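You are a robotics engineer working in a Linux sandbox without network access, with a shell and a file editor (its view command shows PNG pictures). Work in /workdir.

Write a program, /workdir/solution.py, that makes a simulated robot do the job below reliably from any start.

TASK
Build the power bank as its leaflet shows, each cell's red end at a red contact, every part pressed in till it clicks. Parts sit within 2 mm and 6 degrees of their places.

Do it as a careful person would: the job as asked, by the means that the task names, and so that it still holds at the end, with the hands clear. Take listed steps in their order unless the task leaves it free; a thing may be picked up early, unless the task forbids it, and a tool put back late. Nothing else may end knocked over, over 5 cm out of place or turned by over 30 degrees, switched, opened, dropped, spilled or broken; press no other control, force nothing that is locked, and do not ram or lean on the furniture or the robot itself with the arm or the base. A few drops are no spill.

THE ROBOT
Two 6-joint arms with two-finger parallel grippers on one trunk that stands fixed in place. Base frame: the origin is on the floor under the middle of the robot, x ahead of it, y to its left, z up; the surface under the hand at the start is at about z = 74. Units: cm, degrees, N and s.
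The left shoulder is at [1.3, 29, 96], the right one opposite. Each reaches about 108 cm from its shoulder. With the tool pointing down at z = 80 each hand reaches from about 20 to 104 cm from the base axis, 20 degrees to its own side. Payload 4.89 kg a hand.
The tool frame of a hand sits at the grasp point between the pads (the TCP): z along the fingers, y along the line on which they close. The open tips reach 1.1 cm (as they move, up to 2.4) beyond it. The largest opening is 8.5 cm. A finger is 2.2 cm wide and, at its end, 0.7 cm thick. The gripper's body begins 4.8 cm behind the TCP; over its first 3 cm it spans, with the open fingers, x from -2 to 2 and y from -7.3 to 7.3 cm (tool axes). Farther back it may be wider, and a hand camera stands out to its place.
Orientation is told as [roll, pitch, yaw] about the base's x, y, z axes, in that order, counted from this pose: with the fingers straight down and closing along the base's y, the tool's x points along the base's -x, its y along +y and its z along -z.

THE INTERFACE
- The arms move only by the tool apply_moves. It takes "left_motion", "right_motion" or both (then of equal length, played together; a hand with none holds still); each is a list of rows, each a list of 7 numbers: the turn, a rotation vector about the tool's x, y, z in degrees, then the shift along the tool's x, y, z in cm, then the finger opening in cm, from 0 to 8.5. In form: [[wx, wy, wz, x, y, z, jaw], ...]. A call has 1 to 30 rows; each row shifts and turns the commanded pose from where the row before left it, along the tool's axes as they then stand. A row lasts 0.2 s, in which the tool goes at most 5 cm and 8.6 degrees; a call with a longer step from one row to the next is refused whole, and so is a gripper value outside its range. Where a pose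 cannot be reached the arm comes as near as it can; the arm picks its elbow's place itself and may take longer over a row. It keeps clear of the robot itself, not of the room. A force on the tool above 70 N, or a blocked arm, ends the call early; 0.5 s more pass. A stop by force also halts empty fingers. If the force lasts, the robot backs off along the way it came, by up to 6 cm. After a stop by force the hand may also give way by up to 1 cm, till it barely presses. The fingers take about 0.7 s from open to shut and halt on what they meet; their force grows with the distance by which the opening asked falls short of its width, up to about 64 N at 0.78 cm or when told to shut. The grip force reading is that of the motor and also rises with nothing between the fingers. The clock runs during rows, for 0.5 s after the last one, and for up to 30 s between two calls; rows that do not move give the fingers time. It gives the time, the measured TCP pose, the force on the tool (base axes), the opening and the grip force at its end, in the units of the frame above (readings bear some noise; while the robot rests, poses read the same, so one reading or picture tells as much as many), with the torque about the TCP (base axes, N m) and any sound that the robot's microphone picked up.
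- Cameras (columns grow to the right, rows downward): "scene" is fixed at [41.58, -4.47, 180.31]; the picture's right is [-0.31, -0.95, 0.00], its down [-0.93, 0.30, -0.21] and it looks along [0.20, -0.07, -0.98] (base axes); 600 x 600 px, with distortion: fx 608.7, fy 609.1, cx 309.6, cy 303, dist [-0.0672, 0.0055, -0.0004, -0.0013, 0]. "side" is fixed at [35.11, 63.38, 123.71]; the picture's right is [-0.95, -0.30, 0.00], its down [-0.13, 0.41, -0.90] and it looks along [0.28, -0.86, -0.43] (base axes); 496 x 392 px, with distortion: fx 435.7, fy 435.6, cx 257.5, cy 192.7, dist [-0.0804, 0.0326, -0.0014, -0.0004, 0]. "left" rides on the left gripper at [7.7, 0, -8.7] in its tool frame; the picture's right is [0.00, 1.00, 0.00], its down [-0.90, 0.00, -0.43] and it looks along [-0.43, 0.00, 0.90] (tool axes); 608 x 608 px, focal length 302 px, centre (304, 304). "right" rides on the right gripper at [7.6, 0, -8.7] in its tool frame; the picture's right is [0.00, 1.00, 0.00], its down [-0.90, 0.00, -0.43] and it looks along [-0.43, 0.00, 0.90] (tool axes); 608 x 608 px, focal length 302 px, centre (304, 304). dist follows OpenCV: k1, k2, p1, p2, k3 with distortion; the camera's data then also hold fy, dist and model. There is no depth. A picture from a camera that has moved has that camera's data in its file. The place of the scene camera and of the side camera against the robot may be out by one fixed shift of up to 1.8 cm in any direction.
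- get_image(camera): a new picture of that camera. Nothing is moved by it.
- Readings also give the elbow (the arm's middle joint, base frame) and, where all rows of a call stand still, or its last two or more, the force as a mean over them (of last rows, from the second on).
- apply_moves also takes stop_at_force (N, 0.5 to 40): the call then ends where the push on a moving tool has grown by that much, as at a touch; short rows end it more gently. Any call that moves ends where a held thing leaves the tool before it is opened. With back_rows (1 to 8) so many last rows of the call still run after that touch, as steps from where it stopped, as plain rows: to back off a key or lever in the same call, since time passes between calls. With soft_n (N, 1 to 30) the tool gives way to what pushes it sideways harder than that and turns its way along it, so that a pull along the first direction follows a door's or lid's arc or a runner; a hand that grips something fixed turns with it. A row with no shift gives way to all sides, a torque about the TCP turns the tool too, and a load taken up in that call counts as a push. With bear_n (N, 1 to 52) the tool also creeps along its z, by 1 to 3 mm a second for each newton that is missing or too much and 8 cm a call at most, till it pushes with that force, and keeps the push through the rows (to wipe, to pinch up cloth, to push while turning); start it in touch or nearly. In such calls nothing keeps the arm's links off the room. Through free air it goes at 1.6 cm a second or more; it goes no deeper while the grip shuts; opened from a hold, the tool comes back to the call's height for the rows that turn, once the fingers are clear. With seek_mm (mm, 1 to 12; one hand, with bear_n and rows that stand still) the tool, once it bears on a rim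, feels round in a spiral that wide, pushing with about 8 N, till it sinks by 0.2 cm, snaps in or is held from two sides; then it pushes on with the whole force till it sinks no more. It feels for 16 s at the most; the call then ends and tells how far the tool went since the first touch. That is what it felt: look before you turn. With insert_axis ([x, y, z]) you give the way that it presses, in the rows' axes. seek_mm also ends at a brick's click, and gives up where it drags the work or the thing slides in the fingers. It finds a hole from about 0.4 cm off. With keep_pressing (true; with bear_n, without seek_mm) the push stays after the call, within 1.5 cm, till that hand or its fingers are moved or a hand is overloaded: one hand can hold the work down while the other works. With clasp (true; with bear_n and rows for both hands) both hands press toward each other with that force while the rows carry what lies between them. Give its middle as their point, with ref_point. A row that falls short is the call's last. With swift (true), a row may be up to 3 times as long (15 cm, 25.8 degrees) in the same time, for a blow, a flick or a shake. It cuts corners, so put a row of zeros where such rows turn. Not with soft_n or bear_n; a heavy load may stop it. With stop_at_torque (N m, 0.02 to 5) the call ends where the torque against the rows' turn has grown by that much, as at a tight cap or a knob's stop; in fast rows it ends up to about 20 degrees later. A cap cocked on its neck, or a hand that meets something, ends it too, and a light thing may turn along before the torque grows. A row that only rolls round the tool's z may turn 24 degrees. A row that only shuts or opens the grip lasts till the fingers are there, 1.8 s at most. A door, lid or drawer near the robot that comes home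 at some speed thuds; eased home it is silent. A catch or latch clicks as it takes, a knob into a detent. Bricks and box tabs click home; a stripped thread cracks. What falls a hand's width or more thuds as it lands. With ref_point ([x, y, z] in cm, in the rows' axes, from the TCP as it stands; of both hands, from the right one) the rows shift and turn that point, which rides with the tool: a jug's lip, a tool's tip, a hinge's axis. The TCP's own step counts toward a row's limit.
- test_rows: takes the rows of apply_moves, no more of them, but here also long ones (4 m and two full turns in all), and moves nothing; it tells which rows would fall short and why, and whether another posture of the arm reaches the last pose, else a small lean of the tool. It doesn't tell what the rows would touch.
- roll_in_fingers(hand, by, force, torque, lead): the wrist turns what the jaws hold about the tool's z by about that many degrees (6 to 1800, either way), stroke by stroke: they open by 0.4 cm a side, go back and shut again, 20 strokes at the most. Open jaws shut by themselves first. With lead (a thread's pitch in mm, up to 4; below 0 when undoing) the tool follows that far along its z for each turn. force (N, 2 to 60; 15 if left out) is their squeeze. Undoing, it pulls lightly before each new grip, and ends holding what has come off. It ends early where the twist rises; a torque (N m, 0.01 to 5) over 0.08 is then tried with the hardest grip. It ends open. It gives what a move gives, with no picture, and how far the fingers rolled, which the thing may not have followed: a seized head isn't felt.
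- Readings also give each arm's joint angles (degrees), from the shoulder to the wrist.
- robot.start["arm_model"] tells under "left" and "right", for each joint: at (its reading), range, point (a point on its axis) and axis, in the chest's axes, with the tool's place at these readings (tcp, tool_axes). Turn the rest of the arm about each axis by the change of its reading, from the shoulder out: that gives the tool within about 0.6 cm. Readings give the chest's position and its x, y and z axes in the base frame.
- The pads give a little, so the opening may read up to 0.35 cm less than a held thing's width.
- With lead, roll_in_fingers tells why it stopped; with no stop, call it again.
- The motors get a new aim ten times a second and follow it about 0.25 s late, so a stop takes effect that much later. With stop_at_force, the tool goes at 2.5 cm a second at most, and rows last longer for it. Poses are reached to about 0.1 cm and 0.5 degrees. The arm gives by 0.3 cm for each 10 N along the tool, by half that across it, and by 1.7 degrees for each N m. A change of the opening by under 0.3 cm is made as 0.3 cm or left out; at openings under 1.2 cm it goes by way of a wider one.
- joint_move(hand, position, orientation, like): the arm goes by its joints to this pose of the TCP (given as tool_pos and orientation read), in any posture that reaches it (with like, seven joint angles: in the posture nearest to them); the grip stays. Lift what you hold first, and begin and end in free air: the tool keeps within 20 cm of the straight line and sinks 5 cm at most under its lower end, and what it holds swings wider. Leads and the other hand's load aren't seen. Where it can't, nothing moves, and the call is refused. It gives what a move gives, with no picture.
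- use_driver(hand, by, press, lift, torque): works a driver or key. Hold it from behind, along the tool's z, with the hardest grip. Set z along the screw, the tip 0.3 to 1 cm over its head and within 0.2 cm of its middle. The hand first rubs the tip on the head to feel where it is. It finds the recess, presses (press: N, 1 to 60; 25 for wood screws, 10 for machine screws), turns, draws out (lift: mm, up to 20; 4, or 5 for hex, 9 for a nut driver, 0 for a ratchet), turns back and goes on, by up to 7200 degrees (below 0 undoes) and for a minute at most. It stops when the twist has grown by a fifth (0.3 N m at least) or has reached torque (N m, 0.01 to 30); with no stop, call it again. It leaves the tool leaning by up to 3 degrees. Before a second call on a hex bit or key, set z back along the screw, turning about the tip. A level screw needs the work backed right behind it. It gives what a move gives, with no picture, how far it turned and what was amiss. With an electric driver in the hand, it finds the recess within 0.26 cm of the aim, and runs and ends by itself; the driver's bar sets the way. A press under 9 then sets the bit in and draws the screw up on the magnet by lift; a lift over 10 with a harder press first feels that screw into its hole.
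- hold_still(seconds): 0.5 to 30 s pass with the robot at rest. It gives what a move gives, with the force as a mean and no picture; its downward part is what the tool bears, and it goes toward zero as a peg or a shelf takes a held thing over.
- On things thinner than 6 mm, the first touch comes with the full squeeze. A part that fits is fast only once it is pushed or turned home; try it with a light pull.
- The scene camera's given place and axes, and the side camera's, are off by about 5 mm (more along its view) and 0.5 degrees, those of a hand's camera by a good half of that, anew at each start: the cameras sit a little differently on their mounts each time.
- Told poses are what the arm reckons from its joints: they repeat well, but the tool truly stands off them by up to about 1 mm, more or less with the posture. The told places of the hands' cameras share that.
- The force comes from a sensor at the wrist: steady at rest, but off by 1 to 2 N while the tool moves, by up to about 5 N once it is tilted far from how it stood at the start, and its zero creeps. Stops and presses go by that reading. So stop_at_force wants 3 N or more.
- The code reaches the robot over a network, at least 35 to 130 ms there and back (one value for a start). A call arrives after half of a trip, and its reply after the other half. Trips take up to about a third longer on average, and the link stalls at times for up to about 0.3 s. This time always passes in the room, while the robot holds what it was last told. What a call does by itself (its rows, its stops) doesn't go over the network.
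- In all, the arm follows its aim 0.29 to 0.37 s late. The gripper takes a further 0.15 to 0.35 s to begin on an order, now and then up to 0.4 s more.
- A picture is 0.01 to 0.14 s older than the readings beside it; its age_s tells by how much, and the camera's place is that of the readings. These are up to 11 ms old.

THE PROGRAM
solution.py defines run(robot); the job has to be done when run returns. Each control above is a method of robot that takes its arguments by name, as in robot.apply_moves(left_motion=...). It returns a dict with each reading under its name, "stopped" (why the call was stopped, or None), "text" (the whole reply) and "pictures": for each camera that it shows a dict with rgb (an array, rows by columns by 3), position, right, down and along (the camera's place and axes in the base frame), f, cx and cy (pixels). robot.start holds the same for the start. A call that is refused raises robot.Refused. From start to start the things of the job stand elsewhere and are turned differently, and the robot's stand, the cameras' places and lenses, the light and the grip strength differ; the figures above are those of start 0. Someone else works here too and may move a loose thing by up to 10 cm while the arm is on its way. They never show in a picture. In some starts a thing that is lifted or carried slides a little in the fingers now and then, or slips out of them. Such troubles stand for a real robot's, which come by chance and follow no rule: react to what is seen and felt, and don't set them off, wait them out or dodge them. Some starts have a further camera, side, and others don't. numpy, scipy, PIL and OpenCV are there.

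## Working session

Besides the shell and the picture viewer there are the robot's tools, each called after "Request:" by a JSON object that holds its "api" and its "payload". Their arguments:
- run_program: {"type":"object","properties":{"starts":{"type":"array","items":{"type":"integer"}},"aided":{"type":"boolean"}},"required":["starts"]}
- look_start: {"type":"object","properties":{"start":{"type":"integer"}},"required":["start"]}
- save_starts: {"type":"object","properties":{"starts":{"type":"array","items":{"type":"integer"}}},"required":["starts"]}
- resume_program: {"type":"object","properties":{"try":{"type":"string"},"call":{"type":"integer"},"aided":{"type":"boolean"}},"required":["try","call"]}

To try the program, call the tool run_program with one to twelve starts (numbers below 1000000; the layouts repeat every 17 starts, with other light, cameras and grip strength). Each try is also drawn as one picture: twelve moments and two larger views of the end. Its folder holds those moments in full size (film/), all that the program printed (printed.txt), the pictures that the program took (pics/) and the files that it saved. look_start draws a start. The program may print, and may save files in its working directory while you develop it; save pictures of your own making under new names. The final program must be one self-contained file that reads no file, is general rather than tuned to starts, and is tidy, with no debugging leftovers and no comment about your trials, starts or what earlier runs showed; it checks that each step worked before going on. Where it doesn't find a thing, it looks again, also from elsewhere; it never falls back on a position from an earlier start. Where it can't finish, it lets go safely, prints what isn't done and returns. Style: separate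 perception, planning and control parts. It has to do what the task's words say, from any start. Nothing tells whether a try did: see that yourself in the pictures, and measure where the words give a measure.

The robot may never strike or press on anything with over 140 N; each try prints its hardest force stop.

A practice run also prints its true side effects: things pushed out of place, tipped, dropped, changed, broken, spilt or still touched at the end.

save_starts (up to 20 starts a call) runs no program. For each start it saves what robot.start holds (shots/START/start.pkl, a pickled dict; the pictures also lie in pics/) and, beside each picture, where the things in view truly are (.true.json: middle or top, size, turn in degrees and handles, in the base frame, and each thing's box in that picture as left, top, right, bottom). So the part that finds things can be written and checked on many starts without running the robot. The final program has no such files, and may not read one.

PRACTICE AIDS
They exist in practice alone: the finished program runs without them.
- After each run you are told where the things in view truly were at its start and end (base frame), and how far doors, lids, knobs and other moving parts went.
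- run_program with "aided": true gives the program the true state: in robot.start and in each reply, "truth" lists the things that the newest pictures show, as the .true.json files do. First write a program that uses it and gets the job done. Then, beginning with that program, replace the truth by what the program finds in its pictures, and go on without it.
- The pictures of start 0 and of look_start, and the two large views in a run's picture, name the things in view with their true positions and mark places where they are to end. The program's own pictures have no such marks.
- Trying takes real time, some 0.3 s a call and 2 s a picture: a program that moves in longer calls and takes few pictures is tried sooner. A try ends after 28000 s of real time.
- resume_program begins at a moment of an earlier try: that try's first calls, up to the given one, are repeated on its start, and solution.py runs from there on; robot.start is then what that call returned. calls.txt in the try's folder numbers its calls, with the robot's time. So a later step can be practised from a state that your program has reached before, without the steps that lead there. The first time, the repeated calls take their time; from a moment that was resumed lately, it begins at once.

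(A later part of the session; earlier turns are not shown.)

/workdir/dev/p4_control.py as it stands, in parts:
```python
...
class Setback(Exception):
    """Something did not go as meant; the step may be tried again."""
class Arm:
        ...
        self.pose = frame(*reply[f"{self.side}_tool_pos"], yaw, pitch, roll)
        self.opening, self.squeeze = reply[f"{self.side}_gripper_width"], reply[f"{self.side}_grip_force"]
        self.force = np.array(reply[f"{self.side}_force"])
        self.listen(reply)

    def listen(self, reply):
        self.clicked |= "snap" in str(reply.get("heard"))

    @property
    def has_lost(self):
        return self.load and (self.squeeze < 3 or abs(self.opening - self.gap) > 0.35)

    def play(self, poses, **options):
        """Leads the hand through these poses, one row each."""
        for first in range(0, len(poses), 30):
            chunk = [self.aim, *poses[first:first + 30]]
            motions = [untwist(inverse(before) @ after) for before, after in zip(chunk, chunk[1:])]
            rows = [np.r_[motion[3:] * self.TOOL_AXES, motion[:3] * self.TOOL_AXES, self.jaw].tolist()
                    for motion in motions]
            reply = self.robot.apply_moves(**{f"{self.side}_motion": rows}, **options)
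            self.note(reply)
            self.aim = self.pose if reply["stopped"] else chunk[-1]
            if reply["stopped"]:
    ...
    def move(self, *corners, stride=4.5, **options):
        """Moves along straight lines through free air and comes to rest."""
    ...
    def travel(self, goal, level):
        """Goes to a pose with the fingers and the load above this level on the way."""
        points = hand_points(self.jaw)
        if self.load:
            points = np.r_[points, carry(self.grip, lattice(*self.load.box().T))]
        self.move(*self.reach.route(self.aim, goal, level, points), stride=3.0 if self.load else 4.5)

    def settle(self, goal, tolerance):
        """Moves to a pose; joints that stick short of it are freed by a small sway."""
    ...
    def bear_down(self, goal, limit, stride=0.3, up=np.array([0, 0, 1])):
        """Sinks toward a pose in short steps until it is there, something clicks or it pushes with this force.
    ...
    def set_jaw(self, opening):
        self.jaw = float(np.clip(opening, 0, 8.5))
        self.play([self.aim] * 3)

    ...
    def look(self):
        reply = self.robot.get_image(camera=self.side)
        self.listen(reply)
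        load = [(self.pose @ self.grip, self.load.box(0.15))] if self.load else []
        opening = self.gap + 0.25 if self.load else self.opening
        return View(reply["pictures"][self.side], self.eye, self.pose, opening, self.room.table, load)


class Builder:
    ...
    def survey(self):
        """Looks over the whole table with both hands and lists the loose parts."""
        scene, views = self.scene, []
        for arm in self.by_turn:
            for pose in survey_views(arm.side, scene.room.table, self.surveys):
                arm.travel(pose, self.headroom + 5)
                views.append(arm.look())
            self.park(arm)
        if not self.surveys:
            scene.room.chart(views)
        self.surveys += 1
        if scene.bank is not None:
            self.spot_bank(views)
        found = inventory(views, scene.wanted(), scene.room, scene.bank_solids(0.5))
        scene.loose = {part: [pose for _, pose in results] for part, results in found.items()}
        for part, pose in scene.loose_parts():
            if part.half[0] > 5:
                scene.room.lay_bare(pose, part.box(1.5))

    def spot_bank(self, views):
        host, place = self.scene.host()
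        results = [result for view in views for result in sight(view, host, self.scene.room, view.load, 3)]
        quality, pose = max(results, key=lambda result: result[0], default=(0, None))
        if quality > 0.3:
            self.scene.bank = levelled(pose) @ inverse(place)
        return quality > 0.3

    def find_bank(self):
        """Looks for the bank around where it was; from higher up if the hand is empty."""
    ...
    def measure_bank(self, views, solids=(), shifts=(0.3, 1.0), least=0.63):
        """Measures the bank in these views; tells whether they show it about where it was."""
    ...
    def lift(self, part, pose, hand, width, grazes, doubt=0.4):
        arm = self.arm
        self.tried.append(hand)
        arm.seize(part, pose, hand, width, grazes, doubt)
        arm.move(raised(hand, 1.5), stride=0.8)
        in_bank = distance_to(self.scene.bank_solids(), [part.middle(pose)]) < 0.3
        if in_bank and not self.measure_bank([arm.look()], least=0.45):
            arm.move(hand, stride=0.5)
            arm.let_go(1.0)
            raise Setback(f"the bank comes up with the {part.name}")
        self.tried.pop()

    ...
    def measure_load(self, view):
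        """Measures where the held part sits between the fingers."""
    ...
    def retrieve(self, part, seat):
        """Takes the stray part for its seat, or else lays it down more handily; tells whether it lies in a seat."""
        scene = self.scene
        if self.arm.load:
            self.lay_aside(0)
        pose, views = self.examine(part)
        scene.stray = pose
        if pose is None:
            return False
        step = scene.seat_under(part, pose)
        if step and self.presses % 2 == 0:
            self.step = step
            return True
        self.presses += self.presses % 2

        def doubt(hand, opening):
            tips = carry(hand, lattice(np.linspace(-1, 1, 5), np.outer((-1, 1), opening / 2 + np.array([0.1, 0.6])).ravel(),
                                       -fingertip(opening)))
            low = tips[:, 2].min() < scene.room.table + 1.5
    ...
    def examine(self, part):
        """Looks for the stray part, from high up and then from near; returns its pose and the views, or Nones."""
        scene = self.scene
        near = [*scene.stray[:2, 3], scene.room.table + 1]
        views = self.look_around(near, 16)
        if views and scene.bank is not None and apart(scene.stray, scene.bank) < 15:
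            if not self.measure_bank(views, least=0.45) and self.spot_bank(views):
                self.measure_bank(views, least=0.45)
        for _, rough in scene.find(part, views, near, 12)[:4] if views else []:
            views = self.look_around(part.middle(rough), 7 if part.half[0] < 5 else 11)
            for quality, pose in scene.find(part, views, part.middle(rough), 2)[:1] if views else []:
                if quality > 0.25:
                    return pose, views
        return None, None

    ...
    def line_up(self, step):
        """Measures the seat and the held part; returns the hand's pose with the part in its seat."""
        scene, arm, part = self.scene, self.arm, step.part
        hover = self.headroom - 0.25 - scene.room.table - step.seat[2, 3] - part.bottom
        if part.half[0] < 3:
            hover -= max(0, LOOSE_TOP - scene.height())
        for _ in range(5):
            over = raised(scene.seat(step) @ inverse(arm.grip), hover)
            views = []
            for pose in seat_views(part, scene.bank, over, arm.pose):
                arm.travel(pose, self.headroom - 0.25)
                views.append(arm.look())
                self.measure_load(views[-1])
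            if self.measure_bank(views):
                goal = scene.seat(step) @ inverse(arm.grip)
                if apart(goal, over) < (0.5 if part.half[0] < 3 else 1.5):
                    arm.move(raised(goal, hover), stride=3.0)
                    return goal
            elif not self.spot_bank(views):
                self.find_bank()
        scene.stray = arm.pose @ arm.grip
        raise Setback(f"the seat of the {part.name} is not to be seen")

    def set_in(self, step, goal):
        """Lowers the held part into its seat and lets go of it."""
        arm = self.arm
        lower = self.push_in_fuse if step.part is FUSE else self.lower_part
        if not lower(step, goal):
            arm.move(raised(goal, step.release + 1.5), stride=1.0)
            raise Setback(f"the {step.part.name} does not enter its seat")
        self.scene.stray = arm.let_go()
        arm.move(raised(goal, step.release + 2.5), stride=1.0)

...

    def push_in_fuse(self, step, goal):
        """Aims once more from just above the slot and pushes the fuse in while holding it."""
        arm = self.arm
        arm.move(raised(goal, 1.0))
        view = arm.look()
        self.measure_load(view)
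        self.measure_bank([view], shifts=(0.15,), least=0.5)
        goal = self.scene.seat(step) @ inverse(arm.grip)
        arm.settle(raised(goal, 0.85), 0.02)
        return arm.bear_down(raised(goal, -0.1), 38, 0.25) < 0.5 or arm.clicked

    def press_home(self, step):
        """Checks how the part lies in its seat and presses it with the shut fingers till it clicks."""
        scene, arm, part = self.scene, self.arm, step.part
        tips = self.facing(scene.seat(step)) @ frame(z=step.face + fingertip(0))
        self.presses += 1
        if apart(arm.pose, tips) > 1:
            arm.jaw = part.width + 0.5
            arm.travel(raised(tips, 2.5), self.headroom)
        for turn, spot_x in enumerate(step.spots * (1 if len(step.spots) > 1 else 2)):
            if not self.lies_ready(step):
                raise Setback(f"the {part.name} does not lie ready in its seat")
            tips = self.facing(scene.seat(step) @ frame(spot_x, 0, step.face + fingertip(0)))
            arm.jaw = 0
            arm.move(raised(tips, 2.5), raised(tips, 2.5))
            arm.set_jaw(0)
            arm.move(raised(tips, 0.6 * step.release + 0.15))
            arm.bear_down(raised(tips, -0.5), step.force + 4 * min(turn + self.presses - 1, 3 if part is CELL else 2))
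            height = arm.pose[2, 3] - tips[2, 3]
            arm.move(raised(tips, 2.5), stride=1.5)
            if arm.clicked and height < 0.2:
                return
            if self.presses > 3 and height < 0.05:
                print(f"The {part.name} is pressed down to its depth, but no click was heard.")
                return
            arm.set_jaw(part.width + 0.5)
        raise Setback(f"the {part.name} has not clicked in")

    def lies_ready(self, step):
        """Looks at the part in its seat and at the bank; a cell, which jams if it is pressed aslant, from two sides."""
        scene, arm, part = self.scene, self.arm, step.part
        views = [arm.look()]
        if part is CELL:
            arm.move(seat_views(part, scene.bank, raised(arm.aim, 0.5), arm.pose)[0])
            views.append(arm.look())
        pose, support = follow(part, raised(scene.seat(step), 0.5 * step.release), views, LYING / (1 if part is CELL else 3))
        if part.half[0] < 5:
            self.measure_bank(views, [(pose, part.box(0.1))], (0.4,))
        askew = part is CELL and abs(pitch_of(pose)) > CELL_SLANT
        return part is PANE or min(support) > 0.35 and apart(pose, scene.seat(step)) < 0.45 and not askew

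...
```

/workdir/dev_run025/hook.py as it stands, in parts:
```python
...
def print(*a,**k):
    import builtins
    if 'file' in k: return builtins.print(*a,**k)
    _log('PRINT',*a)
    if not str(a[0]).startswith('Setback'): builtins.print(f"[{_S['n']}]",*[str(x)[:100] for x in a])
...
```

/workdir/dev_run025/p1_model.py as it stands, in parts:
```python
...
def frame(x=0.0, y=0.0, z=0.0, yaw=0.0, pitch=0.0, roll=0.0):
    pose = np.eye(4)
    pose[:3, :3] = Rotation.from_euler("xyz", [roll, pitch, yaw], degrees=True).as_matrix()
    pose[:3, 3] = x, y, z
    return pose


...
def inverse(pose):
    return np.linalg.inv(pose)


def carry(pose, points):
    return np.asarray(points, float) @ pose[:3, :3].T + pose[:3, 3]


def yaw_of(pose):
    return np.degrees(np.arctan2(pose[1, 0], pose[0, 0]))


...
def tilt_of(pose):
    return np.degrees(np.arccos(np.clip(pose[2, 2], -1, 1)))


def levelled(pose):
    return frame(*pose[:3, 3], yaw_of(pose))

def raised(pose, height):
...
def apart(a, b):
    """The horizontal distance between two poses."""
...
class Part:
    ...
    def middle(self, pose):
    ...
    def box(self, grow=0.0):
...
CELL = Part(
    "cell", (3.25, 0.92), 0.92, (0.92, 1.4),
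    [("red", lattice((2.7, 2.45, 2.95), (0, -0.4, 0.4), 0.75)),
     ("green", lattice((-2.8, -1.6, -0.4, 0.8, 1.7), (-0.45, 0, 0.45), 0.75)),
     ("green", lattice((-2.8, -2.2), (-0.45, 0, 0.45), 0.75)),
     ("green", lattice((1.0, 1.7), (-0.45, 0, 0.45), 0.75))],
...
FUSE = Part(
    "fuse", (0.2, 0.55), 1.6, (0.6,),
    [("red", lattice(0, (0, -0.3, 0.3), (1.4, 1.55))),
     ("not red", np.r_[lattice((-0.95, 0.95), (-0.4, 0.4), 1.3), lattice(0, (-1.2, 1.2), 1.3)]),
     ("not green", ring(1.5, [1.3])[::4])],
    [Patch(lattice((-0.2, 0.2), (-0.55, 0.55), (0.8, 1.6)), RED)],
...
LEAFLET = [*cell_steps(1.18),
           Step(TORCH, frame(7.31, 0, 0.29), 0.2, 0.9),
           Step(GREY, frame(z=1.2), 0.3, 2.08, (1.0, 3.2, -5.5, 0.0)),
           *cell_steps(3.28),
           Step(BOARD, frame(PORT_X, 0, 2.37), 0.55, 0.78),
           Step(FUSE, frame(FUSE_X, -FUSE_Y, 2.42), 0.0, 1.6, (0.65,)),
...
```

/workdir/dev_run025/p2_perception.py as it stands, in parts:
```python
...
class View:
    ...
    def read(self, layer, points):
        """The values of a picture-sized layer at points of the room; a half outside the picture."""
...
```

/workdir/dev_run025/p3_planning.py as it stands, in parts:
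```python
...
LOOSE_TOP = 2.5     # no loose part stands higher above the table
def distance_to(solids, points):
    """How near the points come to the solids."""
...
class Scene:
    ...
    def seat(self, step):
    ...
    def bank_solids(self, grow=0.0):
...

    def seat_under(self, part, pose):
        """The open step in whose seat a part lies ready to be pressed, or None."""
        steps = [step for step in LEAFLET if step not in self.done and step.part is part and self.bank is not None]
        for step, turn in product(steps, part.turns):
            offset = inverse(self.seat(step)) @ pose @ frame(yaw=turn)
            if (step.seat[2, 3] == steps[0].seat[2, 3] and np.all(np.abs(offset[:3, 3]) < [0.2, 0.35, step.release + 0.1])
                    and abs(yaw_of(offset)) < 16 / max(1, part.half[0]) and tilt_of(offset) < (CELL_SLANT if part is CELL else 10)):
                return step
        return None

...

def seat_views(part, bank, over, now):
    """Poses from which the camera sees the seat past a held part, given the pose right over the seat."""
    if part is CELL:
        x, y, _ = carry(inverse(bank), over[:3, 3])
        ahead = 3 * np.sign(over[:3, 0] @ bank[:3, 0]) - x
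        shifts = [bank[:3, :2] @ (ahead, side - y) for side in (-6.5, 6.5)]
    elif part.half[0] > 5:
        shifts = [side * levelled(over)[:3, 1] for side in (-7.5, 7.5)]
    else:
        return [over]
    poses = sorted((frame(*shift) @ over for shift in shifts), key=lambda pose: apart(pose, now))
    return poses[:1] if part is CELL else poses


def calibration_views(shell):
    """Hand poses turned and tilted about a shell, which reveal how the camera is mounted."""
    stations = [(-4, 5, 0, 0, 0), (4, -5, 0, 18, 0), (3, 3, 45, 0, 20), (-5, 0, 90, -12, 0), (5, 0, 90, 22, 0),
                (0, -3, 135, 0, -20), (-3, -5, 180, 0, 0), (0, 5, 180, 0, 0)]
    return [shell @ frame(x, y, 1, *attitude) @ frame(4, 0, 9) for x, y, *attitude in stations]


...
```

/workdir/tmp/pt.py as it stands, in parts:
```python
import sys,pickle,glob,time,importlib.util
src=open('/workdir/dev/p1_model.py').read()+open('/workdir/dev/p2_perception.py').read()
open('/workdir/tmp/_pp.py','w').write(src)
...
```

```bash
cd /workdir; grep -l "no click was heard" runs/*/log.txt; python3 - <<'E'
p='dev/p4_control.py';s=open(p).read()
def rep(a,b):
    global s
    assert s.count(a)==1,a
    s=s.replace(a,b)
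rep('''        in_bank = distance_to(self.scene.bank_solids(), [part.middle(pose)]) < 0.3
''','''        in_bank = not part.is_shell and distance_to(self.scene.bank_solids(), [part.middle(pose)]) < 0.3
''')
rep('''        step = scene.seat_under(part, pose)
''','''        scene.bank_under(part, pose)
        step = scene.seat_under(part, pose)
''')
rep('''        if part.half[0] < 3:
            hover -= max(0, LOOSE_TOP - scene.height())
        for _ in range(5):
            over = raised(scene.seat(step) @ inverse(arm.grip), hover)
            views = []
            for pose in seat_views(part, scene.bank, over, arm.pose):
                arm.travel(pose, self.headroom - 0.25)
                views.append(arm.look())
                self.measure_load(views[-1])
            if self.measure_bank(views):
                goal = scene.seat(step) @ inverse(arm.grip)
                if apart(goal, over) < (0.5 if part.half[0] < 3 else 1.5):
                    arm.move(raised(goal, hover), stride=3.0)
                    return goal
            elif not self.spot_bank(views):
                self.find_bank()
''','''        for attempt in range(5):
            over = raised(scene.seat(step) @ inverse(arm.grip), hover)
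            views = []
            for pose in seat_views(part, scene.bank, over, arm.pose, attempt > 0):
                arm.travel(pose, self.headroom - 0.25)
                views.append(arm.look())
                self.measure_load(views[-1])
            if self.measure_bank(views, least=0.5 if attempt else 0.63):
                goal = scene.seat(step) @ inverse(arm.grip)
                if apart(goal, over) < (0.5 if part.half[0] < 3 else 1.5):
                    arm.move(raised(goal, hover), stride=3.0)
                    return goal
            elif not self.spot_bank(views):
                self.find_bank()
''')
rep('''        hover = self.headroom - 0.25 - scene.room.table - step.seat[2, 3] - part.bottom
''','''        hover = self.headroom - 0.25 - scene.room.table - step.seat[2, 3] - part.bottom
''')
rep('''        lower = self.push_in_fuse if step.part is FUSE else self.lower_part
''','''        lower = self.push_in_fuse if step.part is FUSE else self.lower_shell if step.part.is_shell else self.lower_part
''')
rep('''    def push_in_fuse(self, step, goal):
''','''    def lower_shell(self, step, goal):
        """Lowers a shell by touch; while it hangs on the tabs of the one below, it is swayed from side to side."""
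        arm = self.arm
        arm.settle(raised(goal, step.release + 0.25), 0.03)
        height = arm.bear_down(goal, 2, 0.1)
        for sway in (0.17, -0.2, 0.25):
            if height > 0.15:
                arm.play([arm.aim @ frame(y=side * sway) for side in (1, 1, -1, -1, 0, 0)])
                height = arm.bear_down(goal, 1.5, 0.1)
        return height < step.release

    def push_in_fuse(self, step, goal):
''')
rep('''        for turn, spot_x in enumerate(step.spots * (1 if len(step.spots) > 1 else 2)):
''','''        heights = []
        for turn, spot_x in enumerate(step.spots * (1 if len(step.spots) > 1 else 2)):
''')
rep('''            height = arm.pose[2, 3] - tips[2, 3]
            arm.move(raised(tips, 2.5), stride=1.5)
            if arm.clicked and height < 0.2:
                return
            if self.presses > 3 and height < 0.05:
                print(f"The {part.name} is pressed down to its depth, but no click was heard.")
                return
            arm.set_jaw(part.width + 0.5)
        raise Setback(f"the {part.name} has not clicked in")
''','''            heights.append(arm.pose[2, 3] - tips[2, 3])
            arm.move(raised(tips, 2.5), stride=1.5)
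            if arm.clicked and heights[-1] < 0.2:
                return
            arm.set_jaw(part.width + 0.5)
        if self.presses < 5 or max(heights) > 0.05:
            raise Setback(f"the {part.name} has not clicked in")
        print(f"The {part.name} is pressed down to its depth, but no click was heard.")
''')
rep('''        if part.half[0] < 5:
            self.measure_bank(views, [(pose, part.box(0.1))], (0.4,))
''','''        if not part.is_shell:
            self.measure_bank(views, [(pose, part.box(0.1))], (0.4,))
        elif min(support) > 0.6:
            scene.bank_under(part, pose)
''')
s=s.replace('part.half[0] > 5','part.is_shell').replace('7 if part.half[0] < 5 else 11','11 if part.is_shell else 7')
open(p,'w').write(s)

p='dev/p3_planning.py';s=open(p).read()
rep('''    def seat_under(self, part, pose):
''','''    def bank_under(self, part, pose):
        """A shell that has entered its seat hides the bank but moves with it, and so tells where it is."""
        for step in LEAFLET:
            if step.part is part and part.is_shell and apart(pose, self.bank) < 1 and tilt_of(pose) < 1.5:
                if abs(pose[2, 3] - self.seat(step)[2, 3]) < step.release:
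                    self.bank = frame(*pose[:2, 3], self.bank[2, 3], yaw_of(pose))

    def seat_under(self, part, pose):
''')
a=s.index('def seat_views');b=s.index('def calibration_views')
s=s[:a]+'''def seat_views(part, bank, over, now, thorough):
    """Poses from which the camera sees the seat past a held part, given the pose right over the seat."""
    if part is CELL:
        x, y, _ = carry(inverse(bank), over[:3, 3])
        ahead = 3 * np.sign(over[:3, 0] @ bank[:3, 0]) - x
        shifts = [bank[:3, :2] @ (ahead, side - y) for side in (-6.5, 6.5)]
    else:
        shifts = [side * levelled(over)[:3, 1] for side in (-7.5, 7.5)]
    sides = sorted((frame(*shift) @ over for shift in shifts), key=lambda pose: apart(pose, now))
    if part is CELL or part.is_shell:
        return sides if thorough or part.is_shell else sides[:1]
    return [*sides, over] if thorough else [over]


'''+s[b:]
s=s.replace('part.half[0] > 5','part.is_shell')
open(p,'w').write(s)

p='dev/p2_perception.py';s=open(p).read()
s=s.replace('part.half[0] > 5','part.is_shell')
open(p,'w').write(s)

p='dev/p1_model.py';s=open(p).read()
rep('''    @property
    def surface(self):
''','''    @property
    def is_shell(self):
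        return self.half[0] > 5

    @property
    def surface(self):
''')
open(p,'w').write(s)
E
grep -n "half\[0\] [<>]" dev/p*.py; grep -n "seat_views" dev/p*.py
```

```text
runs/022_start13/log.txt
dev/p1_model.py:203:        return self.half[0] > 5
dev/p4_control.py:549:                if apart(goal, over) < (0.5 if part.half[0] < 3 else 1.5):
dev/p3_planning.py:394:def seat_views(part, bank, over, now, thorough):
dev/p4_control.py:543:            for pose in seat_views(part, scene.bank, over, arm.pose, attempt > 0):
dev/p4_control.py:625:            arm.move(seat_views(part, scene.bank, raised(arm.aim, 0.5), arm.pose)[0])
```

```bash
cd /workdir; sed -i 's/arm.move(seat_views(part, scene.bank, raised(arm.aim, 0.5), arm.pose)\[0\])/arm.move(*seat_views(part, scene.bank, raised(arm.aim, 0.5), arm.pose, False))/' dev/p4_control.py; grep -n "no click was heard\|snap\|=====" runs/022_start13/log.txt | cut -c1-150 | head -30; cat tmp/ev.sh
```

```text
1:[0] ===== lay_out_shell  t=0
47:[49] ===== calibrate  t=72.9
60:[67] ===== calibrate  t=94.0
74:[86] ===== 0 cell t=120.8
117:[124] l 1 [43.93, -1.36, 78.42] [0.4, -0.2, -90.0] tip 2.09 F [-1.5, 2.3, 22.2] w 0.0 50.5 snap 
123:[127] ===== 1 cell t=169.6
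610:[619] r 3 [54.99, -7.16, 78.89] [0.0, 0.0, -131.9] tip 2.60 F [0.9, -0.4, -0.5] w 3.0 0.1 snap stopped in row 2 (right hand): the force on the too
620:[626] ===== 2 cell t=1014.1
661:[660] r 1 [59.67, -2.11, 79.36] [0.1, 0.5, -132.6] tip 3.03 F [1.9, 0.5, 4.6] w 0.0 51.0 snap 
692:[686] ===== 3 cell t=1081.8
742:[731] r 5 [61.57, -3.15, 83.64] [0.7, 1.3, -131.4] tip 7.31 F [1.1, 0.0, -1.3] w 0.0 49.3 snap 
753:[738] ===== 4 torch module t=1148.6
914:[894] PRINT The torch module is pressed down to its depth, but no click was heard.
919:[896] ===== 5 grey middle shell t=1343.4
1928:[1670] ===== <lambda>  t=2387.8
#!/bin/bash
# ev.sh run-glob : events
for d in /workdir/runs/$1*; do echo "== $(basename $d)"; awk '/=====/{h=$0;next} /PRINT|INJECT|FIND|ASIDE|survey/{if($0~/survey/&&!s){s=1;next}; if(h!=""){print h;h=""}; print}' $d/log.txt | grep -v "is built" | sed -e 's/, /,/g' -e 's/  */ /g' -e 's/PRINT Setback://' -e 's/arm stopped: stopped in row/row/' -e 's/; the commanded.*//' -e 's/(right hand)//' -e 's/(left hand)//'| cut -c1-${2:-130} | head -${3:-60}; done
```

```bash
cd /workdir; cat > dev/i1.py <<'E'

CAP=2400
def INJECT(k):
    if not isinstance(k,int): return 0
    r=np.random.default_rng(int(abs(_S['b'].scene.bank[0,3])*1e5)+k).random()
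    return int(r<(0.1 if LEAFLET[k].part is CELL else 0.45))
E
python3 mk.py dev 99 dev/i1.py; df -h /workdir | tail -1; du -sh runs
```

```text
/dev/vda        252G  4.8G   77G   6% /
3.3G	runs
```

Request:
{"api": "run_program", "payload": {"starts": [25,26,27,28,29,30,31,32], "aided": true}}

```text
start 25: the program ran to its end; ended at 1016 s after 741 calls; force stops 0; side effects: none; picture: runs/030_start25/film.png
truly, at the start (base frame, cm): white bottom shell middle [51.3, -16.4, 74.7], turned -135.0 degrees; grey middle shell middle [46.1, -36.0, 75.2], turned -45.0 degrees; torch module middle [74.5, -7.3, 75.7], turned -98.0 degrees; green control board middle [77.3, -12.7, 75.8], turned -84.0 degrees; charge display middle [80.1, -7.3, 75.7], turned -80.0 degrees; red blade fuse middle [80.1, -17.7, 75.4], turned -90.0 degrees; red blade fuse middle [74.5, -17.7, 75.4], turned -90.0 degrees; teal top cover middle [68.7, -40.6, 74.6], turned 62.0 degrees; smoked window pane middle [80.1, -24.3, 75.4], turned -97.0 degrees; orange power button middle [63.3, -27.2, 74.6], turned -19.0 degrees; green lithium cell middle [50.1, 9.1, 74.9], turned 3.0 degrees; green lithium cell middle [66.7, 11.7, 75.4], turned 90.0 degrees; green lithium cell middle [72.4, 20.7, 74.9], turned 155.0 degrees; green lithium cell middle [84.7, 13.9, 74.9], turned -10.0 degrees; green lithium cell middle [58.3, 6.6, 75.3], turned -175.0 degrees; green lithium cell middle [66.7, 2.3, 75.4], turned -90.0 degrees
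truly, at the end (base frame, cm): white bottom shell middle [44.8, -10.0, 74.7], turned -91.0 degrees; grey middle shell middle [44.8, -10.0, 76.4], turned -91.0 degrees; torch module middle [44.7, -17.3, 74.7], turned -91.0 degrees; green control board middle [44.6, -17.5, 76.9], turned -90.0 degrees; charge display middle [44.0, -17.5, 77.6], turned -91.0 degrees; red blade fuse middle [45.6, -15.5, 77.2], turned -91.0 degrees; red blade fuse middle [43.8, -15.5, 77.3], turned -91.0 degrees; teal top cover middle [51.6, -10.2, 74.6], turned -91.0 degrees; smoked window pane middle [80.1, -24.3, 75.4], turned -97.0 degrees; orange power button middle [63.3, -27.2, 74.6], turned -19.0 degrees; green lithium cell middle [43.6, -11.4, 75.2], turned -90.0 degrees; green lithium cell middle [43.6, -11.4, 77.3], turned -90.0 degrees; green lithium cell middle [43.7, -4.3, 77.3], turned -91.0 degrees; green lithium cell middle [46.0, -4.3, 77.3], turned -91.0 degrees; green lithium cell middle [43.7, -4.3, 75.2], turned -91.0 degrees; green lithium cell middle [45.8, -11.4, 75.2], turned -90.0 degrees
[740] Giving up: too many setbacks
[741] Not fitted: top cover, window pane, power button

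start 26: the program ran to its end; ended at 3316 s after 2136 calls; force stops 0; side effects: none; picture: runs/030_start26/film.png
truly, at the start (base frame, cm): white bottom shell middle [51.2, -12.0, 74.7], turned -82.0 degrees; grey middle shell middle [51.4, -41.8, 75.2], turned -119.0 degrees; torch module middle [71.8, -15.1, 75.7], turned -91.0 degrees; green control board middle [75.2, -20.2, 75.8], turned -77.0 degrees; charge display middle [77.4, -14.5, 75.7], turned -73.0 degrees; red blade fuse middle [78.6, -24.8, 75.4], turned -83.0 degrees; red blade fuse middle [73.0, -25.4, 75.4], turned -83.0 degrees; teal top cover middle [71.0, -49.4, 74.6], turned -174.0 degrees; smoked window pane middle [79.4, -31.3, 75.4], turned -90.0 degrees; orange power button middle [65.9, -6.2, 74.6], turned 176.0 degrees; green lithium cell middle [46.2, 6.8, 74.9], turned 34.0 degrees; green lithium cell middle [66.2, 19.7, 75.1], turned -94.0 degrees; green lithium cell middle [70.9, 11.7, 75.4], turned -90.0 degrees; green lithium cell middle [75.1, 11.7, 75.4], turned -90.0 degrees; green lithium cell middle [54.1, 6.3, 74.9], turned -78.0 degrees; green lithium cell middle [66.7, 2.3, 75.4], turned -90.0 degrees
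truly, at the end (base frame, cm): white bottom shell middle [46.1, -17.4, 74.7], turned -90.0 degrees; grey middle shell middle [46.1, -17.4, 76.4], turned -90.0 degrees; torch module middle [46.1, -24.7, 74.7], turned -90.0 degrees; green control board middle [46.1, -24.9, 76.9], turned -90.0 degrees; charge display middle [45.8, -18.0, 78.3], turned -91.0 degrees; red blade fuse middle [46.9, -22.9, 77.2], turned 91.0 degrees; red blade fuse middle [45.2, -22.9, 77.2], turned 89.0 degrees; teal top cover middle [71.0, -49.4, 74.6], turned -174.0 degrees; smoked window pane middle [79.4, -31.3, 75.4], turned -90.0 degrees; orange power button middle [65.9, -6.2, 74.6], turned 176.0 degrees; green lithium cell middle [45.0, -18.8, 75.2], turned -91.0 degrees; green lithium cell middle [47.2, -11.7, 77.3], turned -90.0 degrees; green lithium cell middle [47.2, -11.7, 75.1], turned -90.0 degrees; green lithium cell middle [45.0, -11.7, 77.3], turned -90.0 degrees; green lithium cell middle [47.2, -18.8, 75.2], turned -90.0 degrees; green lithium cell middle [45.0, -11.7, 75.2], turned -90.0 degrees
[1943] The fuse has clicked but seems 4 mm off its place.
[2135] Giving up: too many setbacks
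[2136] Not fitted: display, top cover, window pane, power button

start 27: the program ran to its end; ended at 3817 s after 2401 calls; force stops 0; side effects: none; picture: runs/030_start27/film.png
truly, at the start (base frame, cm): white bottom shell middle [56.2, -26.5, 74.7], turned -88.0 degrees; grey middle shell middle [47.2, -29.2, 75.2], turned 102.0 degrees; torch module middle [67.7, -8.7, 75.7], turned -95.0 degrees; green control board middle [70.8, -14.0, 75.8], turned -81.0 degrees; charge display middle [73.3, -8.5, 75.7], turned -77.0 degrees; red blade fuse middle [73.8, -18.8, 75.4], turned -87.0 degrees; red blade fuse middle [68.2, -19.1, 75.4], turned -87.0 degrees; teal top cover middle [78.3, -46.8, 74.6], turned -5.0 degrees; smoked window pane middle [74.2, -25.4, 75.4], turned -94.0 degrees; orange power button middle [79.3, -19.3, 74.6], turned -102.0 degrees; green lithium cell middle [50.1, 3.3, 74.9], turned -37.0 degrees; green lithium cell middle [59.7, 13.8, 75.4], turned -104.0 degrees; green lithium cell middle [65.9, 11.7, 75.4], turned -90.0 degrees; green lithium cell middle [79.8, 11.2, 74.9], turned 75.0 degrees; green lithium cell middle [48.8, -5.7, 74.9], turned -15.0 degrees; green lithium cell middle [61.7, 2.3, 75.4], turned -90.0 degrees
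truly, at the end (base frame, cm): white bottom shell middle [37.8, -6.7, 74.7], turned -91.0 degrees; grey middle shell middle [37.8, -6.7, 76.4], turned -91.0 degrees; torch module middle [37.6, -14.0, 74.7], turned -91.0 degrees; green control board middle [37.6, -14.2, 76.9], turned -91.0 degrees; charge display middle [37.0, -14.2, 77.6], turned -91.0 degrees; teal top cover middle [37.8, -6.7, 78.0], turned -91.0 degrees; smoked window pane middle [37.0, -14.2, 78.6], turned -91.0 degrees; orange power button middle [57.2, -10.0, 74.6], turned 21.0 degrees; green lithium cell middle [38.8, -8.1, 75.2], turned -91.0 degrees; green lithium cell middle [39.0, -1.1, 75.1], turned -91.0 degrees; green lithium cell middle [36.6, -8.1, 77.3], turned -91.0 degrees; green lithium cell middle [39.0, -1.1, 77.3], turned -91.0 degrees; green lithium cell middle [36.6, -8.1, 75.2], turned -91.0 degrees; green lithium cell middle [36.8, -1.0, 75.2], turned -91.0 degrees; green lithium cell middle [38.8, -8.1, 77.2], turned -91.0 degrees; green lithium cell middle [36.8, -1.0, 77.2], turned -92.0 degrees
[2401] dev cap

start 28: the program ran to its end; ended at 854 s after 636 calls; force stops 0; side effects: none; picture: runs/030_start28/film.png
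truly, at the start (base frame, cm): white bottom shell middle [43.8, -21.6, 74.7], turned -29.0 degrees; grey middle shell middle [54.9, -43.3, 75.2], turned 104.0 degrees; torch module middle [69.5, -7.3, 75.7], turned -98.0 degrees; green control board middle [72.3, -12.7, 75.8], turned -84.0 degrees; charge display middle [75.1, -7.3, 75.7], turned -80.0 degrees; red blade fuse middle [75.1, -17.7, 75.4], turned -90.0 degrees; red blade fuse middle [69.5, -17.7, 75.4], turned -90.0 degrees; teal top cover middle [70.2, -46.4, 74.6], turned 62.0 degrees; smoked window pane middle [75.1, -24.3, 75.4], turned -97.0 degrees; orange power button middle [57.5, -10.7, 74.6], turned -142.0 degrees; green lithium cell middle [56.0, 8.4, 75.4], turned 171.0 degrees; green lithium cell middle [62.7, 20.8, 74.9], turned -23.0 degrees; green lithium cell middle [65.9, 11.7, 75.4], turned -90.0 degrees; green lithium cell middle [68.2, 19.1, 75.2], turned -114.0 degrees; green lithium cell middle [40.7, -0.8, 74.9], turned 96.0 degrees; green lithium cell middle [61.7, 2.3, 75.4], turned -90.0 degrees
truly, at the end (base frame, cm): white bottom shell middle [49.0, -6.2, 74.7], turned -91.0 degrees; grey middle shell middle [49.0, -6.2, 76.4], turned -91.0 degrees; torch module middle [48.9, -13.5, 74.7], turned -91.0 degrees; green control board middle [48.9, -13.7, 76.9], turned -92.0 degrees; charge display middle [75.1, -7.3, 75.7], turned -80.0 degrees; red blade fuse middle [75.1, -17.7, 75.4], turned -90.0 degrees; red blade fuse middle [47.8, -11.7, 77.5], turned -91.0 degrees; teal top cover middle [70.2, -46.4, 74.6], turned 62.0 degrees; smoked window pane middle [75.1, -24.3, 75.4], turned -97.0 degrees; orange power button middle [57.5, -10.7, 74.6], turned -142.0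 degrees; green lithium cell middle [48.0, -0.5, 75.2], turned -91.0 degrees; green lithium cell middle [48.0, -0.5, 77.3], turned -91.0 degrees; green lithium cell middle [50.1, -7.6, 77.3], turned -91.0 degrees; green lithium cell middle [50.2, -0.5, 77.3], turned -91.0 degrees; green lithium cell middle [47.9, -7.6, 75.2], turned -91.0 degrees; green lithium cell middle [50.1, -7.6, 75.2], turned -91.0 degrees
[635] Giving up: too many setbacks
[636] Not fitted: fuse, fuse, display, top cover, window pane, power button

start 29: the program ran to its end; ended at 1104 s after 785 calls; force stops 0; side effects: none; picture: runs/030_start29/film.png
truly, at the start (base frame, cm): white bottom shell middle [47.1, -24.7, 74.7], turned -180.0 degrees; grey middle shell middle [44.6, -48.3, 75.2], turned 74.0 degrees; torch module middle [69.7, -18.4, 75.7], turned -93.0 degrees; green control board middle [73.0, -23.5, 75.8], turned -79.0 degrees; charge display middle [75.2, -17.9, 75.7], turned -75.0 degrees; red blade fuse middle [76.2, -28.3, 75.4], turned -85.0 degrees; red blade fuse middle [70.6, -28.8, 75.4], turned -85.0 degrees; teal top cover middle [71.8, -54.8, 74.6], turned -87.0 degrees; smoked window pane middle [76.8, -34.8, 75.4], turned -92.0 degrees; orange power button middle [54.2, -13.2, 74.6], turned 3.0 degrees; green lithium cell middle [52.6, 13.2, 74.9], turned 9.0 degrees; green lithium cell middle [62.7, 2.6, 75.4], turned 89.0 degrees; green lithium cell middle [67.0, 6.7, 75.4], turned -92.0 degrees; green lithium cell middle [79.6, 3.7, 74.9], turned 50.0 degrees; green lithium cell middle [58.3, -6.8, 75.4], turned 89.0 degrees; green lithium cell middle [62.5, -6.8, 75.4], turned -91.0 degrees
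truly, at the end (base frame, cm): white bottom shell middle [45.0, -3.8, 74.7], turned -89.0 degrees; grey middle shell middle [45.0, -3.8, 76.4], turned -89.0 degrees; torch module middle [45.1, -11.1, 74.7], turned -89.0 degrees; green control board middle [45.1, -11.2, 76.9], turned -90.0 degrees; charge display middle [44.5, -11.2, 77.6], turned -89.0 degrees; red blade fuse middle [44.2, -9.3, 77.2], turned -89.0 degrees; teal top cover middle [45.0, -3.8, 78.0], turned -89.0 degrees; smoked window pane middle [65.6, -26.5, 74.1], turned -91.0 degrees; orange power button middle [54.2, -13.2, 74.6], turned 3.0 degrees; green lithium cell middle [43.8, 1.9, 75.1], turned -90.0 degrees; green lithium cell middle [43.9, -5.2, 77.3], turned -89.0 degrees; green lithium cell middle [46.0, 2.0, 75.2], turned -89.0 degrees; green lithium cell middle [46.0, 2.0, 77.2], turned -89.0 degrees; green lithium cell middle [43.9, -5.2, 75.2], turned -89.0 degrees; green lithium cell middle [46.1, -5.1, 75.2], turned -89.0 degrees; green lithium cell middle [43.8, 1.9, 77.2], turned -89.0 degrees
[784] Giving up: too many setbacks
[785] Not fitted: window pane, power button

start 30: the program ran to its end; ended at 1142 s after 832 calls; force stops 0; side effects: none; picture: runs/030_start30/film.png
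truly, at the start (base frame, cm): white bottom shell middle [44.3, 11.1, 74.7], turned -97.0 degrees; grey middle shell middle [43.7, -38.6, 75.2], turned -48.0 degrees; torch module middle [74.5, -7.3, 75.7], turned -98.0 degrees; green control board middle [77.3, -12.7, 75.8], turned -84.0 degrees; charge display middle [80.1, -7.3, 75.7], turned -80.0 degrees; red blade fuse middle [80.1, -17.7, 75.4], turned -90.0 degrees; red blade fuse middle [74.5, -17.7, 75.4], turned -90.0 degrees; teal top cover middle [77.7, -42.6, 74.6], turned 77.0 degrees; smoked window pane middle [80.1, -24.3, 75.4], turned -97.0 degrees; orange power button middle [62.4, -29.5, 74.6], turned 88.0 degrees; green lithium cell middle [62.5, 11.7, 75.4], turned -90.0 degrees; green lithium cell middle [66.7, 11.7, 75.4], turned 90.0 degrees; green lithium cell middle [70.9, 11.7, 75.4], turned -90.0 degrees; green lithium cell middle [75.1, 11.7, 75.4], turned -90.0 degrees; green lithium cell middle [62.4, 0.4, 75.5], turned -75.0 degrees; green lithium cell middle [66.7, 2.3, 75.4], turned -90.0 degrees
truly, at the end (base frame, cm): white bottom shell middle [43.1, -2.1, 74.7], turned -90.0 degrees; grey middle shell middle [43.1, -2.1, 76.4], turned -90.0 degrees; torch module middle [43.1, -9.4, 74.7], turned -90.0 degrees; green control board middle [43.1, -9.6, 76.9], turned -90.0 degrees; charge display middle [42.5, -9.6, 77.6], turned -90.0 degrees; teal top cover middle [43.1, -2.1, 78.0], turned -90.0 degrees; smoked window pane middle [42.5, -9.6, 78.6], turned -90.0 degrees; orange power button middle [44.6, -9.6, 78.6], turned 97.0 degrees; green lithium cell middle [42.0, 3.6, 75.2], turned -91.0 degrees; green lithium cell middle [42.0, -3.5, 77.3], turned -90.0 degrees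; green lithium cell middle [44.3, 3.6, 75.1], turned -90.0 degrees; green lithium cell middle [42.0, 3.6, 77.3], turned -91.0 degrees; green lithium cell middle [42.0, -3.5, 75.1], turned -91.0 degrees; green lithium cell middle [44.2, -3.5, 75.2], turned -91.0 degrees; green lithium cell middle [44.2, -3.5, 77.3], turned -90.0 degrees; green lithium cell middle [44.3, 3.6, 77.2], turned -90.0 degrees
[832] The power bank is built; every part clicked in.

start 31: the program ran to its end; ended at 2402 s after 2218 calls; force stops 0; side effects: none; picture: runs/030_start31/film.png
truly, at the start (base frame, cm): white bottom shell middle [56.2, -14.9, 74.7], turned 175.0 degrees; grey middle shell middle [59.7, -45.2, 75.2], turned -144.0 degrees; torch module middle [80.6, -9.2, 75.7], turned -95.0 degrees; green control board middle [83.7, -14.5, 75.8], turned -81.0 degrees; charge display middle [86.2, -8.9, 75.7], turned -77.0 degrees; red blade fuse middle [86.8, -19.3, 75.4], turned -87.0 degrees; red blade fuse middle [81.2, -19.6, 75.4], turned -87.0 degrees; teal top cover middle [83.2, -43.3, 74.6], turned 64.0 degrees; smoked window pane middle [87.1, -25.9, 75.4], turned -94.0 degrees; orange power button middle [71.9, -16.0, 74.6], turned -126.0 degrees; green lithium cell middle [69.7, 10.8, 75.4], turned 176.0 degrees; green lithium cell middle [65.5, 18.9, 74.9], turned -172.0 degrees; green lithium cell middle [79.3, 11.6, 75.4], turned 11.0 degrees; green lithium cell middle [88.4, 8.8, 74.9], turned 76.0 degrees; green lithium cell middle [65.5, -0.3, 75.4], turned -97.0 degrees; green lithium cell middle [71.7, 2.3, 75.4], turned -90.0 degrees
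truly, at the end (base frame, cm): white bottom shell middle [44.9, -10.0, 74.7], turned -91.0 degrees; grey middle shell middle [44.9, -10.0, 76.4], turned -91.0 degrees; torch module middle [44.8, -17.3, 74.7], turned -91.0 degrees; green control board middle [44.8, -17.5, 76.9], turned -91.0 degrees; charge display middle [44.2, -17.4, 77.6], turned -91.0 degrees; red blade fuse middle [43.9, -15.5, 77.2], turned -91.0 degrees; teal top cover middle [83.2, -43.3, 74.6], turned 64.0 degrees; smoked window pane middle [87.1, -25.6, 75.4], turned -94.0 degrees; orange power button middle [71.9, -16.0, 74.6], turned -126.0 degrees; green lithium cell middle [46.1, -4.3, 75.2], turned -91.0 degrees; green lithium cell middle [43.9, -4.3, 75.1], turned -91.0 degrees; green lithium cell middle [43.9, -4.3, 77.2], turned -91.0 degrees; green lithium cell middle [46.1, -4.3, 77.3], turned -92.0 degrees; green lithium cell middle [43.8, -11.4, 75.1], turned -92.0 degrees; green lithium cell middle [46.0, -11.4, 75.2], turned -91.0 degrees; green lithium cell middle [43.8, -11.4, 77.3], turned -91.0 degrees
[2217] Giving up: too many setbacks
[2218] Not fitted: top cover, window pane, power button

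start 32: the program ran to its end; ended at 3917 s after 2401 calls; force stops 0; side effects: none; picture: runs/030_start32/film.png
truly, at the start (base frame, cm): white bottom shell middle [59.1, -22.4, 74.7], turned -21.0 degrees; grey middle shell middle [49.8, -46.7, 75.2], turned -84.0 degrees; torch module middle [74.5, -17.3, 75.7], turned -98.0 degrees; green control board middle [77.3, -22.7, 75.8], turned -84.0 degrees; charge display middle [80.1, -17.3, 75.7], turned -80.0 degrees; red blade fuse middle [80.1, -27.7, 75.4], turned -90.0 degrees; red blade fuse middle [74.5, -27.7, 75.4], turned -90.0 degrees; teal top cover middle [63.7, -54.6, 74.6], turned -78.0 degrees; smoked window pane middle [80.1, -34.3, 75.4], turned -97.0 degrees; orange power button middle [82.8, -10.8, 74.6], turned -76.0 degrees; green lithium cell middle [59.3, 2.0, 75.4], turned 0.0 degrees; green lithium cell middle [66.7, 1.7, 75.4], turned 90.0 degrees; green lithium cell middle [70.9, 1.7, 75.4], turned -90.0 degrees; green lithium cell middle [83.2, 3.8, 74.9], turned 148.0 degrees; green lithium cell middle [62.5, -7.7, 75.4], turned 90.0 degrees; green lithium cell middle [66.7, -7.7, 75.4], turned -90.0 degrees
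truly, at the end (base frame, cm): white bottom shell middle [45.3, -10.3, 74.7], turned -89.0 degrees; grey middle shell middle [45.3, -10.3, 76.4], turned -89.0 degrees; torch module middle [45.5, -17.6, 74.7], turned -89.0 degrees; green control board middle [45.5, -17.8, 76.9], turned -89.0 degrees; charge display middle [44.9, -17.8, 77.6], turned -89.0 degrees; red blade fuse middle [46.4, -15.8, 77.2], turned 93.0 degrees; red blade fuse middle [44.6, -15.9, 77.2], turned -88.0 degrees; teal top cover middle [45.3, -10.3, 78.0], turned -89.0 degrees; smoked window pane middle [44.9, -17.8, 78.6], turned -89.0 degrees; orange power button middle [55.3, -15.7, 74.6], turned 138.0 degrees; green lithium cell middle [44.0, -4.7, 75.1], turned -89.0 degrees; green lithium cell middle [44.2, -11.8, 77.3], turned -89.0 degrees; green lithium cell middle [46.3, -4.6, 75.2], turned -89.0 degrees; green lithium cell middle [46.3, -4.6, 77.3], turned -89.0 degrees; green lithium cell middle [44.2, -11.8, 75.2], turned -89.0 degrees; green lithium cell middle [46.4, -11.7, 75.2], turned -88.0 degrees
[2401] dev cap
```

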